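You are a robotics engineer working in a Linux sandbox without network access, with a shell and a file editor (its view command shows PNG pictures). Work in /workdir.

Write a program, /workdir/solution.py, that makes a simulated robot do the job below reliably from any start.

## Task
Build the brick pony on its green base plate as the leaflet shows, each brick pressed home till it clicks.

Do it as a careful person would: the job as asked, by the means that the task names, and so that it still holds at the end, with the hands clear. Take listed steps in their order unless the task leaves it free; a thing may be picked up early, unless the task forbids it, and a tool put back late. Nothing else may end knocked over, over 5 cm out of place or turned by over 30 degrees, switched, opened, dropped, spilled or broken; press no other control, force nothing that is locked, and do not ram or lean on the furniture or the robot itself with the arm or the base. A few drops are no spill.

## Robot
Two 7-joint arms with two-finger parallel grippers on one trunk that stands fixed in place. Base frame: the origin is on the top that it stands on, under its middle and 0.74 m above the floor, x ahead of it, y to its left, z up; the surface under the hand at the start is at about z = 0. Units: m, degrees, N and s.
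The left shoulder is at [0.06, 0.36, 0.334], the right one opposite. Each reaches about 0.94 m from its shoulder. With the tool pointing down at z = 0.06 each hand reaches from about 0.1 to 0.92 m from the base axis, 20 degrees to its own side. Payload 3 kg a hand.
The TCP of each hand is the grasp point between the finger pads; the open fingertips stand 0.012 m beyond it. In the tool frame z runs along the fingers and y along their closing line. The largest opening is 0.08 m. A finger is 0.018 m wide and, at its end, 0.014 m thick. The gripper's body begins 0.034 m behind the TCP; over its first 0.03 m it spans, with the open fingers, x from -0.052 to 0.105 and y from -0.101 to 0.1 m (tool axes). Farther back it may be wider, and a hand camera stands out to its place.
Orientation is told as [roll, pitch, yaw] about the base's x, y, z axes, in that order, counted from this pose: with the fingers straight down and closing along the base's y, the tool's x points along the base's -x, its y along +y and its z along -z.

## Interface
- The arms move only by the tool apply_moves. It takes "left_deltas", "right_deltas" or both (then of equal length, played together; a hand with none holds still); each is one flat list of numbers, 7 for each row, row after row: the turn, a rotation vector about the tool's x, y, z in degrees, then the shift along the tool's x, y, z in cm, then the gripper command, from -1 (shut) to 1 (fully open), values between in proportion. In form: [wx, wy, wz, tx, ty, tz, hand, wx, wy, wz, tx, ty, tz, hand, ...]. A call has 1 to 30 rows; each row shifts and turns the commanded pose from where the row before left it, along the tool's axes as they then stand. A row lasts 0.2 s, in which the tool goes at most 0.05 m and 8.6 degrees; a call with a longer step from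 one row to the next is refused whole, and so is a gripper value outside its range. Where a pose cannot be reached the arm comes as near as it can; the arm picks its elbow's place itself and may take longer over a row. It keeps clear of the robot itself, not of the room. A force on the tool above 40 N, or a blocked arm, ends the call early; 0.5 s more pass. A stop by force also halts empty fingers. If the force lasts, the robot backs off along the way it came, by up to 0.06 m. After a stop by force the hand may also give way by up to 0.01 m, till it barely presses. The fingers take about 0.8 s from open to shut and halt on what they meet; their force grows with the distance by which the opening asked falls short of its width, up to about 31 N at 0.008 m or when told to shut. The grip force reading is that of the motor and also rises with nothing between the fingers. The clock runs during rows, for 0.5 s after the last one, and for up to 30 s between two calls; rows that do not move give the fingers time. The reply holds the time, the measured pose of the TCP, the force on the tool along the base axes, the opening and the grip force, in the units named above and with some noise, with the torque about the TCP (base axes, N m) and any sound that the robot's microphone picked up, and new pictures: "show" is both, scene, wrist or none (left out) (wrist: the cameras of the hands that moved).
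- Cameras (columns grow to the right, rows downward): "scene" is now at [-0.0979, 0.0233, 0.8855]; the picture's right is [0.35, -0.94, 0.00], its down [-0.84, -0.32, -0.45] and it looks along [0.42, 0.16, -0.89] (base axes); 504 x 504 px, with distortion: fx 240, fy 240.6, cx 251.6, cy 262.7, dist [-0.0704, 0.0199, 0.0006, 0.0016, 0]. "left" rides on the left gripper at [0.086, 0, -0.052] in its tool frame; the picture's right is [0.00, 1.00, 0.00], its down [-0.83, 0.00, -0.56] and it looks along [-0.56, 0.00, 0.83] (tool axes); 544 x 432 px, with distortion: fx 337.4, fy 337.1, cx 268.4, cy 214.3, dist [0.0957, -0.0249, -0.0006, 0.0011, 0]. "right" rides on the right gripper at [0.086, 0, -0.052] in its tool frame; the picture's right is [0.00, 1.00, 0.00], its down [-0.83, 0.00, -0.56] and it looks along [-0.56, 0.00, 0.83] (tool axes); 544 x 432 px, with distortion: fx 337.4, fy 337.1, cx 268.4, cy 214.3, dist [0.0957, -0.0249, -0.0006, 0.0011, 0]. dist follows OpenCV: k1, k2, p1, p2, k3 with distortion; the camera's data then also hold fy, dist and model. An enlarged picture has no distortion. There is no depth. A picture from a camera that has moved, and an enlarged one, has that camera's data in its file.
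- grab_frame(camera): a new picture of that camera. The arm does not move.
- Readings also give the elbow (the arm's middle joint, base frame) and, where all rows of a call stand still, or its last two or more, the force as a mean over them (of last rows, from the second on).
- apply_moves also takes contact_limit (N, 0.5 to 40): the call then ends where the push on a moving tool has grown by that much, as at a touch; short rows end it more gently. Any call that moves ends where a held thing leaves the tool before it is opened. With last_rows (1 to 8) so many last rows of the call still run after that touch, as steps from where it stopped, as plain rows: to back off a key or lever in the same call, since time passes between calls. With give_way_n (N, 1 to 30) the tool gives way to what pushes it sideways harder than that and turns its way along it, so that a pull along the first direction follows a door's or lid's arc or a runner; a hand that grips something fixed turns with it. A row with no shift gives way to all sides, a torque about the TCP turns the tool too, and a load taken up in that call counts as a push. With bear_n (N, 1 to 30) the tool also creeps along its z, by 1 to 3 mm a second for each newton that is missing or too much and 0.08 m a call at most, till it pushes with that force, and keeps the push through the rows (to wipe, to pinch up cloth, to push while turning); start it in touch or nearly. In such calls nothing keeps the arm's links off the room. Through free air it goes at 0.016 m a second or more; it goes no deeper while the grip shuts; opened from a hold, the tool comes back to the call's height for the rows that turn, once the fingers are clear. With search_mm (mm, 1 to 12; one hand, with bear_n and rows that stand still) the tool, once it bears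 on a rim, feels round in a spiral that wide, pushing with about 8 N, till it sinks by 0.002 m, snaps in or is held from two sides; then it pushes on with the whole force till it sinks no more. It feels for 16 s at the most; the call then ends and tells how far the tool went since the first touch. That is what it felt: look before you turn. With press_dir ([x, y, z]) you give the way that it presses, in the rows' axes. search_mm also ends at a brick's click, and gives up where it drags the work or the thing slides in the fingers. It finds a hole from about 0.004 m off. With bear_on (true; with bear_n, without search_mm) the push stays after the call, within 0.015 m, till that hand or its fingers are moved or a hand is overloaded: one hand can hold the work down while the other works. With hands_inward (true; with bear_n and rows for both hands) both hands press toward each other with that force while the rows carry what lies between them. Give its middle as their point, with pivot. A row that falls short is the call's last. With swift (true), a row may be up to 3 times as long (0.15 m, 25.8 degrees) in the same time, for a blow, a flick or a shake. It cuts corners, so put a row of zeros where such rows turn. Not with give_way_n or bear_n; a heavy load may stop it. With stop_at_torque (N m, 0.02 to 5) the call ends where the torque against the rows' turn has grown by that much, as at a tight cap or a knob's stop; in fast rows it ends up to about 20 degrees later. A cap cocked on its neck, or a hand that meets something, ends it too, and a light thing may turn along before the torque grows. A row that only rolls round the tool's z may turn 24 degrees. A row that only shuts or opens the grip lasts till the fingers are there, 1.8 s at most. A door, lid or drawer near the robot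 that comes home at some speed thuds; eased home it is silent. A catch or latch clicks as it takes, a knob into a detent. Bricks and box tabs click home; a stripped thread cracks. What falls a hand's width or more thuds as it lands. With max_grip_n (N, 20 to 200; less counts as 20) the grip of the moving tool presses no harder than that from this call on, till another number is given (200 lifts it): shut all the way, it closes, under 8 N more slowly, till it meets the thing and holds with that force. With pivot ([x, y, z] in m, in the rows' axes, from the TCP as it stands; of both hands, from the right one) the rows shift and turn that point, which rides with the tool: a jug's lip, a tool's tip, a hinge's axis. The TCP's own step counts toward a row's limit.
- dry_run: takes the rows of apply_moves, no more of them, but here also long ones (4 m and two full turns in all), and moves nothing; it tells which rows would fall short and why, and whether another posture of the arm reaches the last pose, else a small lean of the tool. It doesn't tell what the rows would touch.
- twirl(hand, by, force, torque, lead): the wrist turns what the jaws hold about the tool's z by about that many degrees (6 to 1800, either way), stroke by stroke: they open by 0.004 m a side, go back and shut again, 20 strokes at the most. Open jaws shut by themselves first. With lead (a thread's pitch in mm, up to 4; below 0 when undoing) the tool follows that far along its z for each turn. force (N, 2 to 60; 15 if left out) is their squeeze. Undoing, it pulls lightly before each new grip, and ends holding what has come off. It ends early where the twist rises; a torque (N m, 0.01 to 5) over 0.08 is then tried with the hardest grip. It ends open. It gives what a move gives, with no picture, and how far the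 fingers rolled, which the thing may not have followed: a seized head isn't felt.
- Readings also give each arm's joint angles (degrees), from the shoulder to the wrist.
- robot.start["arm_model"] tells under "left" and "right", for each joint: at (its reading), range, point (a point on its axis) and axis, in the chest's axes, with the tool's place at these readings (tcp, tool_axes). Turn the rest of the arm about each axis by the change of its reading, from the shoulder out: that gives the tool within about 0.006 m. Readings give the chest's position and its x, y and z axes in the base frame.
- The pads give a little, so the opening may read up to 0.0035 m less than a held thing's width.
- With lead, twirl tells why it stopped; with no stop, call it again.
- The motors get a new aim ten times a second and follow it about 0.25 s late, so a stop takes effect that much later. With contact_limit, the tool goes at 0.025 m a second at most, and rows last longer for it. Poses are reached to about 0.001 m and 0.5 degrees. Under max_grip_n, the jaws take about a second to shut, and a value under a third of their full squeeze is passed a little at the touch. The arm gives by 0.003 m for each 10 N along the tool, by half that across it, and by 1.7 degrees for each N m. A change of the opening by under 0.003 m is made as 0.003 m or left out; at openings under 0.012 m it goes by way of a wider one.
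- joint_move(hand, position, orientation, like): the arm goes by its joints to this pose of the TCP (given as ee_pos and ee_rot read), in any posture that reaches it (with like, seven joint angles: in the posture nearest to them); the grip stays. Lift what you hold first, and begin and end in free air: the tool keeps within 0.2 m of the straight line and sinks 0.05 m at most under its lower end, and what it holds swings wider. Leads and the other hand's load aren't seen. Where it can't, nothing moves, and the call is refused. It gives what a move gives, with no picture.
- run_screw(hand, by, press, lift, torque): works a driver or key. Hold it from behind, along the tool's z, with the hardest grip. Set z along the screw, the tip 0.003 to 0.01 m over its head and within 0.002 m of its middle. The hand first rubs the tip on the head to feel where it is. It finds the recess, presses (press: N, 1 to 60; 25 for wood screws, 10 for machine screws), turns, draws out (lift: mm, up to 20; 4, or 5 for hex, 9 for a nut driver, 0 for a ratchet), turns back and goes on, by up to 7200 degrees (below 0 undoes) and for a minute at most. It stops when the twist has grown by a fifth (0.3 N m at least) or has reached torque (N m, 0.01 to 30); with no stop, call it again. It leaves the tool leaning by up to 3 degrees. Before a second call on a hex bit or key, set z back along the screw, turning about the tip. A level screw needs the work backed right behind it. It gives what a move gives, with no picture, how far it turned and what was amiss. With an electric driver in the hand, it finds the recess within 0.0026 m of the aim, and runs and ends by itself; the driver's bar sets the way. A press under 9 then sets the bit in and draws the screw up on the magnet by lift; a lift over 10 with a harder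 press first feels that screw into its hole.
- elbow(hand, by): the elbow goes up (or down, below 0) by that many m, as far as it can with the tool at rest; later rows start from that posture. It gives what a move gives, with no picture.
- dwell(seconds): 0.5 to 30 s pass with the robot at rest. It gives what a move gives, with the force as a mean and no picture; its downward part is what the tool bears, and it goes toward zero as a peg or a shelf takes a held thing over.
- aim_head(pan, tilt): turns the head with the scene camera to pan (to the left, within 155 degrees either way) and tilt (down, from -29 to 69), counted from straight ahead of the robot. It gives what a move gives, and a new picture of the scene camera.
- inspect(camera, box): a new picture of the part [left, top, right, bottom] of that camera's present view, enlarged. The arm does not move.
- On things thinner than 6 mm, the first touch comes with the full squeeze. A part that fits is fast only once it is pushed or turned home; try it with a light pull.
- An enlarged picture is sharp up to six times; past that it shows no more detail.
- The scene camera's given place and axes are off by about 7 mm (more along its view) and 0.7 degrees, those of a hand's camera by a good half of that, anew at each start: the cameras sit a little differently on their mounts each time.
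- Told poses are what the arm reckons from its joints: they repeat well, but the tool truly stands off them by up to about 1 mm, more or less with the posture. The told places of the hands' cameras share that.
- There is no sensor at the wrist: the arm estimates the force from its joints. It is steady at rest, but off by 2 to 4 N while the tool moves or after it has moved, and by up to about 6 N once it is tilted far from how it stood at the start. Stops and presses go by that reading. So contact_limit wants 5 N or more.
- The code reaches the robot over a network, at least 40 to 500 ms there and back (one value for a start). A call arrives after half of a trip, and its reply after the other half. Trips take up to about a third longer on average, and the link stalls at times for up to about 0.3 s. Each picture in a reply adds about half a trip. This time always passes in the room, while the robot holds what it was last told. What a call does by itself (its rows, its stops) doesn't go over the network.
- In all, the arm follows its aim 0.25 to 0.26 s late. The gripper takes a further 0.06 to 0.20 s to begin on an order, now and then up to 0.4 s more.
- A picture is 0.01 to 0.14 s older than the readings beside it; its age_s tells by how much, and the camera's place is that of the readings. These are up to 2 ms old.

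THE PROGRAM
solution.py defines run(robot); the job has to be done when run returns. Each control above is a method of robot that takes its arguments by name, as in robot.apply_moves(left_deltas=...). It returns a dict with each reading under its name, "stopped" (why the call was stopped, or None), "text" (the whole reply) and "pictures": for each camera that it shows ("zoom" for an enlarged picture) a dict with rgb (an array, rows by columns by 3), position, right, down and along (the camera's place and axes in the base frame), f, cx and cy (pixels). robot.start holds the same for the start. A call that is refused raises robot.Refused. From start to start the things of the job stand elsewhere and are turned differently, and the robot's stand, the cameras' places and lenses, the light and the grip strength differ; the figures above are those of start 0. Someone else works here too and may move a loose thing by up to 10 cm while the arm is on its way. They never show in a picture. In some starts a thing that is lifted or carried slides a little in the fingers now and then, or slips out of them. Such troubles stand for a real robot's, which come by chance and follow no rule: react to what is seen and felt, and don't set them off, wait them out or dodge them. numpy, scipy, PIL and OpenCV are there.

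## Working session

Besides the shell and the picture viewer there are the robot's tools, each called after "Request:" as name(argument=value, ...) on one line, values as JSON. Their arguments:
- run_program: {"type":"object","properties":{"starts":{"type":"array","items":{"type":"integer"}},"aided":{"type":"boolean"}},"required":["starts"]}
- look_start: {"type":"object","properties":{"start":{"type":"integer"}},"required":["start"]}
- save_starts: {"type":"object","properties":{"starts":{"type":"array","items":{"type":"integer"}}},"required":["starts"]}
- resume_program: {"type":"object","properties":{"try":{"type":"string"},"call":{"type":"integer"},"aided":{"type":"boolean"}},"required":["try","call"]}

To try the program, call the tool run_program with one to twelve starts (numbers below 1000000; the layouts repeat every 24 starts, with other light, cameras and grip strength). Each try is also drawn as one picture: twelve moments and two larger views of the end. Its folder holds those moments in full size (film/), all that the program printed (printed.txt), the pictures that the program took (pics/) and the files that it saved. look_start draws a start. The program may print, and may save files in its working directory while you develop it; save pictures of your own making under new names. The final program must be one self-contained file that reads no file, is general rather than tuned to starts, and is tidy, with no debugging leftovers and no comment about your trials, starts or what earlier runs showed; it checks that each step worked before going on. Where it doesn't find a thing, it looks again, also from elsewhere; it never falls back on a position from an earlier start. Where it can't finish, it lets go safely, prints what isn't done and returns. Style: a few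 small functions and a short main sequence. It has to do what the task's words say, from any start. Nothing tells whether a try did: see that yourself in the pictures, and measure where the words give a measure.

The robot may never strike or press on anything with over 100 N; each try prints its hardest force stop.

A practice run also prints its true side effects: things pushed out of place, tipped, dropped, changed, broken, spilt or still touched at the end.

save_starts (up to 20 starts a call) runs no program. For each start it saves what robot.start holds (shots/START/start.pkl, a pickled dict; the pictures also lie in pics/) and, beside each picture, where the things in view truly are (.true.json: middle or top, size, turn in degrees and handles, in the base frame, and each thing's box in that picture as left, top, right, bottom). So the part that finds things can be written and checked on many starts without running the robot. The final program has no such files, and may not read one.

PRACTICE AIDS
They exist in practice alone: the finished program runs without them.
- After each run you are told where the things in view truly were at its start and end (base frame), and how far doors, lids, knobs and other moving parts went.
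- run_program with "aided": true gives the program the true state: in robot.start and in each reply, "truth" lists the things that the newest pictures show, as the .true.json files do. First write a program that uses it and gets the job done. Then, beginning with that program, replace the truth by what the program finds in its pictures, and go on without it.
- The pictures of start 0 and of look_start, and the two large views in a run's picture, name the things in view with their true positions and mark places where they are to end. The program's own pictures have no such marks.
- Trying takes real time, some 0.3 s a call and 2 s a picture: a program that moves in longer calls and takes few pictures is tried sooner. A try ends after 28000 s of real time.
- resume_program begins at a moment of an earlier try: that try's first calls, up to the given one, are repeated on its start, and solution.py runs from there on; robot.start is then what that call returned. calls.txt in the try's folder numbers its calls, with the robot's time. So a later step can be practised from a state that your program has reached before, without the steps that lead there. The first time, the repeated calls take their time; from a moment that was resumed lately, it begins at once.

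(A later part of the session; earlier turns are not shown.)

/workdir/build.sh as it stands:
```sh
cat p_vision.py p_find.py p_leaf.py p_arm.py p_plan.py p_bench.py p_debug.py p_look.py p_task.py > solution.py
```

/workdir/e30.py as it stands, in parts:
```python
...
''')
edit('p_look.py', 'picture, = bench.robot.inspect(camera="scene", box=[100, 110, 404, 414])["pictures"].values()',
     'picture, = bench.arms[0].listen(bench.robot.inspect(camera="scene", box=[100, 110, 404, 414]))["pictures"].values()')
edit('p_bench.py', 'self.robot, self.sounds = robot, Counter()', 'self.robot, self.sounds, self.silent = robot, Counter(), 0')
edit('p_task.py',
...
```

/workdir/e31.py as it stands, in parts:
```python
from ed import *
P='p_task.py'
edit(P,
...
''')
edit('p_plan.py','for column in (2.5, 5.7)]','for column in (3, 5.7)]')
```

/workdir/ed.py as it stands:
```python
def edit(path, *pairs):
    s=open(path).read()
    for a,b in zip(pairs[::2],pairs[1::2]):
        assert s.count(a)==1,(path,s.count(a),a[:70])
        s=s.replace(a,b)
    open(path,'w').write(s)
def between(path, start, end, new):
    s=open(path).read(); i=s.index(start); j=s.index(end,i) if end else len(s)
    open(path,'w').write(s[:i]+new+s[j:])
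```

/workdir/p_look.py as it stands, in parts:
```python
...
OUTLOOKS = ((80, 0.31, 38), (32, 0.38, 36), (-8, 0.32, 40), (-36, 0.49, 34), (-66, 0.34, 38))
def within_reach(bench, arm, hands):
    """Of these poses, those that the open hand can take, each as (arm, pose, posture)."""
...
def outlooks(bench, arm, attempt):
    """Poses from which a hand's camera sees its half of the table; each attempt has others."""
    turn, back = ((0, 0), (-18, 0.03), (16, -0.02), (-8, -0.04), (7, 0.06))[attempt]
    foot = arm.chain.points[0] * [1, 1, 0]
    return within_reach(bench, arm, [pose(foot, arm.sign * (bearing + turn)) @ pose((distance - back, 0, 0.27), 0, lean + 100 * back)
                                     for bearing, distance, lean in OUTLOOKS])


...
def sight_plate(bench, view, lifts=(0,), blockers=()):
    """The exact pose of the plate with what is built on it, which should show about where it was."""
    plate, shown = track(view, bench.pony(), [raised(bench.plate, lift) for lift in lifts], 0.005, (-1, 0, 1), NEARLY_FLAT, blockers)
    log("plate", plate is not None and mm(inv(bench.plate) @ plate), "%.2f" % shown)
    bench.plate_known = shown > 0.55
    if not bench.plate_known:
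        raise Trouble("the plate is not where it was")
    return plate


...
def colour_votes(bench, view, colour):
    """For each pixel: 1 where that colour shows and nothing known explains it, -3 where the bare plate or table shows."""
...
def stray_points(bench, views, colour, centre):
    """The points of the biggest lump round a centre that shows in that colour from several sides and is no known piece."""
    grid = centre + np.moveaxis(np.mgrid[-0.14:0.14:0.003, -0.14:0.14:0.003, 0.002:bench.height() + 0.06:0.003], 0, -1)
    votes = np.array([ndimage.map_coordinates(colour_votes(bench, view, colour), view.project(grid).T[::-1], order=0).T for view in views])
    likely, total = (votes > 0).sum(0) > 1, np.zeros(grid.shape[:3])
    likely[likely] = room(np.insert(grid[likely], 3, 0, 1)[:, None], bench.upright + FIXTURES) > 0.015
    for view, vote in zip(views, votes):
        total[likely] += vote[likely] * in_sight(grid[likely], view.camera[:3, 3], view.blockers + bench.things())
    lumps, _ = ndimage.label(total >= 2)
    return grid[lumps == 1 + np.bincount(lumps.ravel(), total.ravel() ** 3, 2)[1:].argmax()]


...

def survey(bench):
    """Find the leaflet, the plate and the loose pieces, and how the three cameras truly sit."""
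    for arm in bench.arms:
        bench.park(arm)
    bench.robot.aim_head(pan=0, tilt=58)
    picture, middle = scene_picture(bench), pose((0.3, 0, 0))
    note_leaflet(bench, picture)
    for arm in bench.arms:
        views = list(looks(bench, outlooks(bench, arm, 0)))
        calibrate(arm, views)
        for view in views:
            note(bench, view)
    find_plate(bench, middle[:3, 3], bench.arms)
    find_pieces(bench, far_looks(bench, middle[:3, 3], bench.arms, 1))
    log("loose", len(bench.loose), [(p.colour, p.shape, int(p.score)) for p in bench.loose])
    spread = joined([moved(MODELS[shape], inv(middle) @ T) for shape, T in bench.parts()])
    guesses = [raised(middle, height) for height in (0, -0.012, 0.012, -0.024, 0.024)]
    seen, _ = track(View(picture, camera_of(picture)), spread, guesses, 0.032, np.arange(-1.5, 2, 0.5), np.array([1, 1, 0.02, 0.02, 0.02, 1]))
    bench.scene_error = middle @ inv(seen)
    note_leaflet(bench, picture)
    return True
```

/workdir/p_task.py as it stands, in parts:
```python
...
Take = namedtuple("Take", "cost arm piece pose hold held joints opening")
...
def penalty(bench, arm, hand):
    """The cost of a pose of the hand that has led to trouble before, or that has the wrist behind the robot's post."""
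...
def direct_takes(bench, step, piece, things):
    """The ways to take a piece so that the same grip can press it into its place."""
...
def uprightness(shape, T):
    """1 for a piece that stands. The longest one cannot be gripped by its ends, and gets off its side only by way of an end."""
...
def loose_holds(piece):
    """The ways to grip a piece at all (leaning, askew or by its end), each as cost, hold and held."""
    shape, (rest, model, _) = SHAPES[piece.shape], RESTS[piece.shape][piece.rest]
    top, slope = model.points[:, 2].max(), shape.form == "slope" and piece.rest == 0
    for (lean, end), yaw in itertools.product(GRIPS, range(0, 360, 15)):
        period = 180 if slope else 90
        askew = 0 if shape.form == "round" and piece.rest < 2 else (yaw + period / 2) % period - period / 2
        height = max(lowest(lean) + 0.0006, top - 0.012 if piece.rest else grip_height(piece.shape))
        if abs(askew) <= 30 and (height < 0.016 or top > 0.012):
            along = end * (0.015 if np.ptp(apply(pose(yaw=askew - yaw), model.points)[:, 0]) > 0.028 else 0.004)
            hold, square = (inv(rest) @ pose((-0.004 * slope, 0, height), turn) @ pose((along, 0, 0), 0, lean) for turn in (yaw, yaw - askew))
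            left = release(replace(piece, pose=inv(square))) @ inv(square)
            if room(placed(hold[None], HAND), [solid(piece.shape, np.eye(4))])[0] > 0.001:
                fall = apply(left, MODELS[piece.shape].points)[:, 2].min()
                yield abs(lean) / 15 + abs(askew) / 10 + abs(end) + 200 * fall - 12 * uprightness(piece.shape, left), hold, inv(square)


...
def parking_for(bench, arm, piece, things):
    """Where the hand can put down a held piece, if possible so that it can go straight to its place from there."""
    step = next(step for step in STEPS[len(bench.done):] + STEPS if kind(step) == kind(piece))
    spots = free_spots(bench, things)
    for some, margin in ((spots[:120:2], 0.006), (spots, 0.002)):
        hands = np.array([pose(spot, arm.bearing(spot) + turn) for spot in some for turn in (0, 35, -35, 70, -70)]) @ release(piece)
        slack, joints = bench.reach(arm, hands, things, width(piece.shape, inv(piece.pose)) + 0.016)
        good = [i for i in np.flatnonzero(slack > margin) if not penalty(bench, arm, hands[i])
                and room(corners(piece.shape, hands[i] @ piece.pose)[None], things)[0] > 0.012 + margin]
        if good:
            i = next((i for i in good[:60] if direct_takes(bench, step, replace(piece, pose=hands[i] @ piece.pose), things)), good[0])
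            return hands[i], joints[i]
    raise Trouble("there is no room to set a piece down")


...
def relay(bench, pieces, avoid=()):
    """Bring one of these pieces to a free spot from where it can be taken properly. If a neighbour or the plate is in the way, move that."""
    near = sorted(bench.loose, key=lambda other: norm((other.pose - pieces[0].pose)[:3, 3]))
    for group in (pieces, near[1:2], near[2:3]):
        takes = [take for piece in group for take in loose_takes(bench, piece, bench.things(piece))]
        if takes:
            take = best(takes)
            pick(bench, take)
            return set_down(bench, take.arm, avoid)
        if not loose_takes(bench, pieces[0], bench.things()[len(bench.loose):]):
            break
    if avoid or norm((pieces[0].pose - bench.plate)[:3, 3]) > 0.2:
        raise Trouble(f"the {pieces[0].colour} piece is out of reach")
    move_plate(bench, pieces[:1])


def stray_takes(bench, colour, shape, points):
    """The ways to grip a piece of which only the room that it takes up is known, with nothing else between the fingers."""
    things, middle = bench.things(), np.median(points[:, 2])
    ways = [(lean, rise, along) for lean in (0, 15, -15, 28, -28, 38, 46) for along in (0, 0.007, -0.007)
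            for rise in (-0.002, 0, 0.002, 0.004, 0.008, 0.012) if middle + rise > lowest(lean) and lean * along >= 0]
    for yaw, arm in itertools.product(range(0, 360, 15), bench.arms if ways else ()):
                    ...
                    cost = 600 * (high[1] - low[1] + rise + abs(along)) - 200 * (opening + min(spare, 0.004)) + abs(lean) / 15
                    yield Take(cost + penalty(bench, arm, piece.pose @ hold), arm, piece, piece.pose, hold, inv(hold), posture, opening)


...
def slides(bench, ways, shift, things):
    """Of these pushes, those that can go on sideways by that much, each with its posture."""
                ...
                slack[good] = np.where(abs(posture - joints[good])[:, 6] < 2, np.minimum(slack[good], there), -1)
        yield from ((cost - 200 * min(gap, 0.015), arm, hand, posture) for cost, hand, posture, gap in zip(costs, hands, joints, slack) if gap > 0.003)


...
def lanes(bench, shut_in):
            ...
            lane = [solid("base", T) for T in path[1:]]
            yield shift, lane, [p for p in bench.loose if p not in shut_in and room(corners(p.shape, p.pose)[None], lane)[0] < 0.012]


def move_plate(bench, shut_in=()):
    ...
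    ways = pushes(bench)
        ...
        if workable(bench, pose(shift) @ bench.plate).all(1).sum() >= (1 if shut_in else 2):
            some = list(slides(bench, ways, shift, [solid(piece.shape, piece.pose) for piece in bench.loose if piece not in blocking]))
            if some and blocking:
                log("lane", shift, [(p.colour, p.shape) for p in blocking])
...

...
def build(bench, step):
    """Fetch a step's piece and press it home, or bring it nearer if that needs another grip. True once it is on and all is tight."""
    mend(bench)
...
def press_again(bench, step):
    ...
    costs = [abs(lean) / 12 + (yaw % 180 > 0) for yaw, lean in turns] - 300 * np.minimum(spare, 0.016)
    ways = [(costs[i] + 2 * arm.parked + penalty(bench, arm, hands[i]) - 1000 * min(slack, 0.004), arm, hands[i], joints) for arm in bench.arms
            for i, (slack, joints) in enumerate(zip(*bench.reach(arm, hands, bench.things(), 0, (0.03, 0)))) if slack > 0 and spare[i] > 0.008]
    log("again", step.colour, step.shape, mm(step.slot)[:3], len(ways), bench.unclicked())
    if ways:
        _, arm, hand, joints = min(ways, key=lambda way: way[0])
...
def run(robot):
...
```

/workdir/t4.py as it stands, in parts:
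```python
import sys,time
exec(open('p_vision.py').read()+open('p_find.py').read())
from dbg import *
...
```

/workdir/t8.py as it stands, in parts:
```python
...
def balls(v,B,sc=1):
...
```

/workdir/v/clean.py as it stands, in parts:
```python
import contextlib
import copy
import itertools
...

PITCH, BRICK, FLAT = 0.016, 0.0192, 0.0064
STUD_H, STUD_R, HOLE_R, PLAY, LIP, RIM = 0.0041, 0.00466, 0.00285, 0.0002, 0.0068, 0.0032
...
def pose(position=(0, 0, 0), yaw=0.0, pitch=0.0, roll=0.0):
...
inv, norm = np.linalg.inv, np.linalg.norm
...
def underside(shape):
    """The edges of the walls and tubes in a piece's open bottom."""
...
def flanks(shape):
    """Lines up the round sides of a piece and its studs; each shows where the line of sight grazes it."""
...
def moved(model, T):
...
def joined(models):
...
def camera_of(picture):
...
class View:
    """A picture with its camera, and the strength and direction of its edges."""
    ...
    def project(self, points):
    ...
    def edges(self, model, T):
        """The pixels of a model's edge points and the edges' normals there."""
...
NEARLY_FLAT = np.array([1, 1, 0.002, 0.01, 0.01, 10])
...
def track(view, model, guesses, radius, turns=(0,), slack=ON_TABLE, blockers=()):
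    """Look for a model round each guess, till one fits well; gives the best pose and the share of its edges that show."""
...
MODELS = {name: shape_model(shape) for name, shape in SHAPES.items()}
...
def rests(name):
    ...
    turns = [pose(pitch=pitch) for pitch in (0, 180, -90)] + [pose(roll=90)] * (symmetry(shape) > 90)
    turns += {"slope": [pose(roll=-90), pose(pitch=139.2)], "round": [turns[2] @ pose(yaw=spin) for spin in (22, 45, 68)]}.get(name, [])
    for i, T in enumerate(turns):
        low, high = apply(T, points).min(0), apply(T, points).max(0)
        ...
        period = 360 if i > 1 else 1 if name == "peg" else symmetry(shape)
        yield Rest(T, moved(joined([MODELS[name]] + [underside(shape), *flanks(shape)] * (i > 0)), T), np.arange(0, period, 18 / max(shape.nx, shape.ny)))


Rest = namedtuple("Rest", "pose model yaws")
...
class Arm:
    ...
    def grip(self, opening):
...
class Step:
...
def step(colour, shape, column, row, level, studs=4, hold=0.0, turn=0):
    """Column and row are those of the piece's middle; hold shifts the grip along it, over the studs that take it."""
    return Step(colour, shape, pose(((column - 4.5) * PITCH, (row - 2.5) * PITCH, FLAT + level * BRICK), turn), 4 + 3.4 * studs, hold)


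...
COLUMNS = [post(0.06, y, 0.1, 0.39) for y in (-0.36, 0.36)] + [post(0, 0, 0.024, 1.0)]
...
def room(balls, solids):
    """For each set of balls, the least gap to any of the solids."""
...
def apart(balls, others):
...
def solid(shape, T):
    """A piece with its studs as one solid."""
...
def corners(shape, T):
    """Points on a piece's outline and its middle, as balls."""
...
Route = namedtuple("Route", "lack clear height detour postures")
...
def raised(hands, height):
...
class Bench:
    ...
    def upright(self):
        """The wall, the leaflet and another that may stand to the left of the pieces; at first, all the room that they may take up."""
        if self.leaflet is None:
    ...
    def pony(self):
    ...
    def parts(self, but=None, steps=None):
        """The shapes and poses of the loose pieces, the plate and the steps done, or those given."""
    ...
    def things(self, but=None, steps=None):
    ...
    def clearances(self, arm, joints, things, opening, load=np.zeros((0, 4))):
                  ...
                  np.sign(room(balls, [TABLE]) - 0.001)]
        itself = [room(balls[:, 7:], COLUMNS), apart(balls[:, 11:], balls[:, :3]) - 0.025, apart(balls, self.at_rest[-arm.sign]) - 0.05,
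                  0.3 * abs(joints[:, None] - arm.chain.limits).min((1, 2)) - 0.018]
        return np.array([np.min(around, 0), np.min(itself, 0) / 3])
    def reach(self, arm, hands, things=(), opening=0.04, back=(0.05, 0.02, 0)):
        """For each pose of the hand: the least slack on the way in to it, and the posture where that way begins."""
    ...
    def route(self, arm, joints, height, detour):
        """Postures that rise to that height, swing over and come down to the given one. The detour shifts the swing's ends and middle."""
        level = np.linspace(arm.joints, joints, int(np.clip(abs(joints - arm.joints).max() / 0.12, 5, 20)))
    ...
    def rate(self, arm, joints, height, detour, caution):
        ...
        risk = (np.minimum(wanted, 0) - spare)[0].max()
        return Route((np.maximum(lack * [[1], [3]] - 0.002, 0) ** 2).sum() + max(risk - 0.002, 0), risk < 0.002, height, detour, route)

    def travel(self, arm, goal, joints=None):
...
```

```bash
cd /workdir && cat > /tmp/e.py <<'EOF'
from ed import *
edit('p_vision.py','import contextlib\n','''"""Builds the brick pony of the leaflet on its base plate.

The hand cameras find the plate and the pieces by their colours and edges. Each piece is taken, measured in the
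fingers, lined up over its studs and pressed till it clicks. The main sequence is run(), at the end.
"""
import contextlib
''',
'''PITCH, BRICK, FLAT = 0.016''','''# ---------------------------------------------------------------- shapes and their edges in pictures

PITCH, BRICK, FLAT = 0.016''')
edit('p_find.py',
'''    turns += {"slope": [pose(roll=-90), pose(pitch=139.2)], "round": [turns[2] @ pose(yaw=spin) for spin in (22, 45, 68)]}.get(name, [])
''','''    turns += [pose(roll=-90), pose(pitch=139.2)] * (name == "slope")
    turns += [turns[2] @ pose(yaw=spin) for spin in (22, 45, 68)] * (name == "round")
''',
'''        yield Rest(T, moved(joined([MODELS[name]] + [underside(shape), *flanks(shape)] * (i > 0)), T), np.arange(0, period, 18 / max(shape.nx, shape.ny)))
''','''        model = joined([MODELS[name]] + [underside(shape), *flanks(shape)] * (i > 0))
        yield Rest(T, moved(model, T), np.arange(0, period, 18 / max(shape.nx, shape.ny)))
''')
edit('p_plan.py',
'''    return Step(colour, shape, pose(((column - 4.5) * PITCH, (row - 2.5) * PITCH, FLAT + level * BRICK), turn), 4 + 3.4 * studs, hold)
''','''    slot = pose(((column - 4.5) * PITCH, (row - 2.5) * PITCH, FLAT + level * BRICK), turn)
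    return Step(colour, shape, slot, 4 + 3.4 * studs, hold)
''')
edit('p_bench.py',
'''"""The wall, the leaflet and another that may stand to the left of the pieces; at first, all the room that they may take up."""''',
'''"""The wall, the leaflet and another that may stand left of the pieces; at first, all the room that they may take up."""''',
'''        itself = [room(balls[:, 7:], COLUMNS), apart(balls[:, 11:], balls[:, :3]) - 0.025, apart(balls, self.at_rest[-arm.sign]) - 0.05,
                  0.3''','''        itself = [room(balls[:, 7:], COLUMNS), apart(balls[:, 11:], balls[:, :3]) - 0.025,
                  apart(balls, self.at_rest[-arm.sign]) - 0.05, 0.3''',
'''"""Postures that rise to that height, swing over and come down to the given one. The detour shifts the swing's ends and middle."""''',
'''"""Postures that rise to that height, swing over and sink to the given one. The detour shifts the swing's ends and middle."""''',
'''        return Route((np.maximum(lack * [[1], [3]] - 0.002, 0) ** 2).sum() + max(risk - 0.002, 0), risk < 0.002, height, detour, route)
''','''        total = (np.maximum(lack * [[1], [3]] - 0.002, 0) ** 2).sum() + max(risk - 0.002, 0)
        return Route(total, risk < 0.002, height, detour, route)
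''')
edit('p_look.py',
'''    return within_reach(bench, arm, [pose(foot, arm.sign * (bearing + turn)) @ pose((distance - back, 0, 0.27), 0, lean + 100 * back)
                                     for bearing, distance, lean in OUTLOOKS])
''','''    hands = [pose(foot, arm.sign * (bearing + turn)) @ pose((distance - back, 0, 0.27), 0, lean + 100 * back)
             for bearing, distance, lean in OUTLOOKS]
    return within_reach(bench, arm, hands)
''',
'''    plate, shown = track(view, bench.pony(), [raised(bench.plate, lift) for lift in lifts], 0.005, (-1, 0, 1), NEARLY_FLAT, blockers)
''','''    guesses = [raised(bench.plate, lift) for lift in lifts]
    plate, shown = track(view, bench.pony(), guesses, 0.005, (-1, 0, 1), NEARLY_FLAT, blockers)
''',
'''    votes = np.array([ndimage.map_coordinates(colour_votes(bench, view, colour), view.project(grid).T[::-1], order=0).T for view in views])
''','''    votes = np.array([ndimage.map_coordinates(colour_votes(bench, view, colour), view.project(grid).T[::-1], order=0).T
                      for view in views])
''',
'''    spread = joined([moved(MODELS[shape], inv(middle) @ T) for shape, T in bench.parts()])
    guesses = [raised(middle, height) for height in (0, -0.012, 0.012, -0.024, 0.024)]
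    seen, _ = track(View(picture, camera_of(picture)), spread, guesses, 0.032, np.arange(-1.5, 2, 0.5), np.array([1, 1, 0.02, 0.02, 0.02, 1]))
    bench.scene_error = middle @ inv(seen)
''','''    calibrate_scene(bench, picture, middle)
''',
'''def survey(bench):''','''def calibrate_scene(bench, picture, middle):
    """Find how the scene camera truly stands from where it shows the pieces round that middle."""
    spread = joined([moved(MODELS[shape], inv(middle) @ T) for shape, T in bench.parts()])
    guesses = [raised(middle, height) for height in (0, -0.012, 0.012, -0.024, 0.024)]
    slack = np.array([1, 1, 0.02, 0.02, 0.02, 1])
    seen, _ = track(View(picture, camera_of(picture)), spread, guesses, 0.032, np.arange(-1.5, 2, 0.5), slack)
    if seen is not None:
        bench.scene_error = middle @ inv(seen)


def survey(bench):''')
edit('p_task.py',
'''            hold, square = (inv(rest) @ pose((-0.004 * slope, 0, height), turn) @ pose((along, 0, 0), 0, lean) for turn in (yaw, yaw - askew))
''','''            hold, square = (inv(rest) @ pose((-0.004 * slope, 0, height), turn) @ pose((along, 0, 0), 0, lean)
                            for turn in (yaw, yaw - askew))
''',
'''                yield abs(lean) / 15 + abs(askew) / 10 + abs(end) + 200 * fall - 12 * uprightness(piece.shape, left), hold, inv(square)
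''','''                cost = abs(lean) / 15 + abs(askew) / 10 + abs(end) + 200 * fall - 12 * uprightness(piece.shape, left)
                yield cost, hold, inv(square)
''',
'''            i = next((i for i in good[:60] if direct_takes(bench, step, replace(piece, pose=hands[i] @ piece.pose), things)), good[0])
''','''            handy = (i for i in good[:60] if direct_takes(bench, step, replace(piece, pose=hands[i] @ piece.pose), things))
            i = next(handy, good[0])
''',
'''"""Bring one of these pieces to a free spot from where it can be taken properly. If a neighbour or the plate is in the way, move that."""''',
'''"""Bring one of these pieces to a spot where it can be taken properly, or move a neighbour or the plate out of its way."""''',
'''                    yield Take(cost + penalty(bench, arm, piece.pose @ hold), arm, piece, piece.pose, hold, inv(hold), posture, opening)
''','''                    cost += penalty(bench, arm, piece.pose @ hold)
                    yield Take(cost, arm, piece, piece.pose, hold, inv(hold), posture, opening)
''',
'''        yield from ((cost - 200 * min(gap, 0.015), arm, hand, posture) for cost, hand, posture, gap in zip(costs, hands, joints, slack) if gap > 0.003)
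''','''        for i in np.flatnonzero(slack > 0.003):
            yield costs[i] - 200 * min(slack[i], 0.015), arm, hands[i], joints[i]
''',
'''            yield shift, lane, [p for p in bench.loose if p not in shut_in and room(corners(p.shape, p.pose)[None], lane)[0] < 0.012]
''','''            yield shift, lane, [piece for piece in bench.loose
                                if piece not in shut_in and room(corners(piece.shape, piece.pose)[None], lane)[0] < 0.012]
''',
'''            some = list(slides(bench, ways, shift, [solid(piece.shape, piece.pose) for piece in bench.loose if piece not in blocking]))
''','''            staying = [solid(piece.shape, piece.pose) for piece in bench.loose if piece not in blocking]
            some = list(slides(bench, ways, shift, staying))
''',
'''"""Fetch a step's piece and press it home, or bring it nearer if that needs another grip. True once it is on and all is tight."""''',
'''"""Fetch a step's piece and press it home, or bring it nearer for another grip. True once it is on and all is tight."""''',
'''    ways = [(costs[i] + 2 * arm.parked + penalty(bench, arm, hands[i]) - 1000 * min(slack, 0.004), arm, hands[i], joints) for arm in bench.arms
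            for i, (slack, joints) in enumerate(zip(*bench.reach(arm, hands, bench.things(), 0, (0.03, 0)))) if slack > 0 and spare[i] > 0.008]
''','''    ways = [(costs[i] + 2 * arm.parked + penalty(bench, arm, hands[i]) - 1000 * min(slack, 0.004), arm, hands[i], joints)
            for arm in bench.arms for i, (slack, joints) in enumerate(zip(*bench.reach(arm, hands, bench.things(), 0, (0.03, 0))))
            if slack > 0 and spare[i] > 0.008]
''')
EOF
PYTHONPATH=. python /tmp/e.py && python clean.py v/clean.py && awk 'length>132 {print FILENAME":"NR": "length": "$0}' v/clean.py | cut -c1-220; grep -n "#" v/clean.py | cut -c1-170; cat t14.py | head -60
```

```text
undefined []
unused []
unused attrs set()
1711 lines; longest 133 ; over 140: 0
v/clean.py:808: 133:         """Postures that rise to that height, swing over and sink to the given one. The detour shifts the swing's ends and middle."""
19:# ---------------------------------------------------------------- shapes and their edges in pictures
25:# Points along edges, with the normal of the surface where that is round, and the solids that hide edges.
238:# How far a guess of a pose may be off: along its x, y and z, and about them.
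303:# ---------------------------------------------------------------- finding the pieces
312:# Logarithms of red over green, blue over green and brightness, each against the wood around.
471:# ---------------------------------------------------------------- the arms
472:# A hand's frame is the one its readings tell: z runs up the fingers, y across them, and the camera rides at -x.
617:# ---------------------------------------------------------------- the leaflet's steps
646:# Where a push on the pony goes down through a leg, clear of the ears.
650:# ---------------------------------------------------------------- reach and clearance
656:# Balls (x, y, z, radius) that cover the hand: its body, the camera, the box across from it and the flange.
668:# The room that the robot's controller keeps free round its own columns.
719:# ---------------------------------------------------------------- the bench and the ways across it
874:# ---------------------------------------------------------------- looking
876:# Where each hand looks from: bearing, distance from its shoulder and lean, for the left arm.
1124:# ---------------------------------------------------------------- taking and setting down
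1126:# Hold is the pose of the hand from the piece; held is the pose of the piece in the hand, once the jaws have squared it.
1128:# How far a hand may lean, and how far it then grips towards a piece's end.
1356:# ---------------------------------------------------------------- making room
1463:# ---------------------------------------------------------------- building
1468:# Where to aim, in turn, from the measured seat (hand axes). Blur makes a held piece look a little too near to the camera.
1470:# A piece that stops higher than this over its seat rides on top of the studs.
# offline planner + router check on a kinematic robot
import solution as S, time, pickle, numpy as np, sys
from fake import Fake
LAY=pickle.load(open('layouts.pkl','rb')); LEAF=pickle.load(open('leaf.pkl','rb'))
V='-v' in sys.argv
def log(*a):
    if a[0] in('fly','TROUBLE') or V and a[0] in ('pick','set down','short','posture'): print('    ',*a,flush=True)
S.log=log
def place(arm,H):
    arm.robot.set(arm.side,H,arm.joints); arm.read(dict(arm.robot.state))
def pick(b,take):
    arm=take.arm; b.failed.append((arm,take.pose@take.hold)); arm.opening=take.opening; log('pick',take.piece.shape,arm.side,S.mm(take.pose@take.hold))
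    b.travel(arm,S.backed(take.pose@take.hold),take.joints); b.failed.pop()
    arm.load=S.replace(take.piece,pose=take.held); b.loose.remove(take.piece); n[0]+=1; arm.opening=S.width(take.piece.shape,S.inv(take.held)); arm.gap=arm.opening
def set_down(b,arm,avoid=()):
    p=arm.load; H,j=S.parking_for(b,arm,p,b.things(steps=S.STEPS)+list(avoid)); b.travel(arm,S.backed(H),j); b.loose.append(S.replace(p,pose=S.level(H@p.pose))); arm.load=None; n[1]+=1
def slide(b,arm,hand,j,shift):
    b.travel(arm,S.backed(hand),j); b.plate=S.pose(shift)@b.plate; arm.move(S.pose(shift)@S.backed(hand)); msg.append('slide %s %s at %s after %d'%(arm.side,shift.round(2),S.mm(S.inv(b.plate)@S.pose(shift)@hand).round(),n[1]))
def seat(b,arm,step):
    H=b.plate@step.slot@S.inv(arm.load.pose); b.failed.append((arm,H)); b.travel(arm,S.raised(H,0.032)); b.failed.pop(); b.done.append(step); arm.load=None; b.sounds['click']=len(b.done)
S.pick,S.set_down,S.slide_plate,S.mount=pick,set_down,slide,seat
S.note_leaflet=lambda *a:None; S.scene_picture=lambda b:None
def rec(b):
    for arm in b.arms:
        if arm.load: set_down(b,arm)
S.recover=rec
for s in map(int,[a for a in sys.argv[1:] if a!='-v']):
    b=S.Bench(Fake(S,s)); t=time.time(); n=[0,0]; msg=[]
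    b.leaflet=LEAF[s]
    L=LAY[s]; pl=[p for p in L if p[1]=='base']; b.plate=pl[0][2] if pl else S.pose((.072,.21,0),8); b.plate_known=True
    b.loose=S.merged([S.Found(*p,50) for p in L if p[1]!='base'])
    try:
        S.persist(b,S.place_plate); k=n[1]; S.persist(b,S.clear_round_plate); msg.append('cleared %d'%(n[1]-k))
        for st in S.STEPS:
            if not [p for p in b.loose if (p.colour,p.shape)==(st.colour,st.shape)]: b.done.append(st); b.sounds['click']+=1; continue
            S.persist(b,S.build,st)
    except S.Trouble as e: msg.append('FAILED %s at %d'%(e,len(b.done)))
    print(s,'relays',n[1],msg,'sim %.0f'%b.robot.state['t'],'%.0fs'%(time.time()-t),flush=True)
```

```bash
cd /workdir && export OMP_NUM_THREADS=1 && python - <<'EOF'
from ed import *
edit('p_bench.py','''"""Postures that rise to that height, swing over and sink to the given one. The detour shifts the swing's ends and middle."""''',
'''"""Postures that rise to that height, swing over and sink to the given one; a detour shifts the swing's ends and middle."""''')
EOF
sh build.sh && (python t14.py 0 & python t14.py 21; wait) 2>&1 | grep -v fly | tail; python clean.py; grep -n -i -E "log\(|DBG|pickle|open\(|print" solution.py
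```

```text
21 relays 9 ['slide left [ 0.08  0.01 -0.  ] at [-0.  0. 26. -0. 15.  0.] after 0', 'cleared 0'] sim 372 59s
0 relays 7 ['slide right [ 0.19 -0.18  0.  ] at [ -0. -40.  27.   0.  38. -45.] after 3', 'cleared 0'] sim 419 85s
undefined []
unused []
unused attrs set()
1711 lines; longest 132 ; over 140: 0
166:        gx, gy = (cv2.Scharr(np.log(self.smooth), cv2.CV_32F, *axis) / 32 for axis in ((1, 0), (0, 1)))
360:    red, blue, light = np.moveaxis(tint(np.log(small + 12.0)), -1, 0)
366:    seen = tint(np.log(cv2.blur(view.smooth, (3, 3)) / (around + np.float32(12))))
1091:    unprinted = dict(picture, rgb=cv2.morphologyEx(picture["rgb"], cv2.MORPH_CLOSE, np.ones((5, 5))))
1092:    bench.leaflet = find_leaflet(View(unprinted, bench.scene_error @ camera_of(picture), faintest=0.04), known)
1651:        print("Perhaps not done: a joint was pressed again but was not heard to click")
1653:        print("Not done: the pony does not look as the leaflet shows it")
1704:        print(f"Not done: the last {len(STEPS) - len(bench.done)} pieces, because {trouble}")
```

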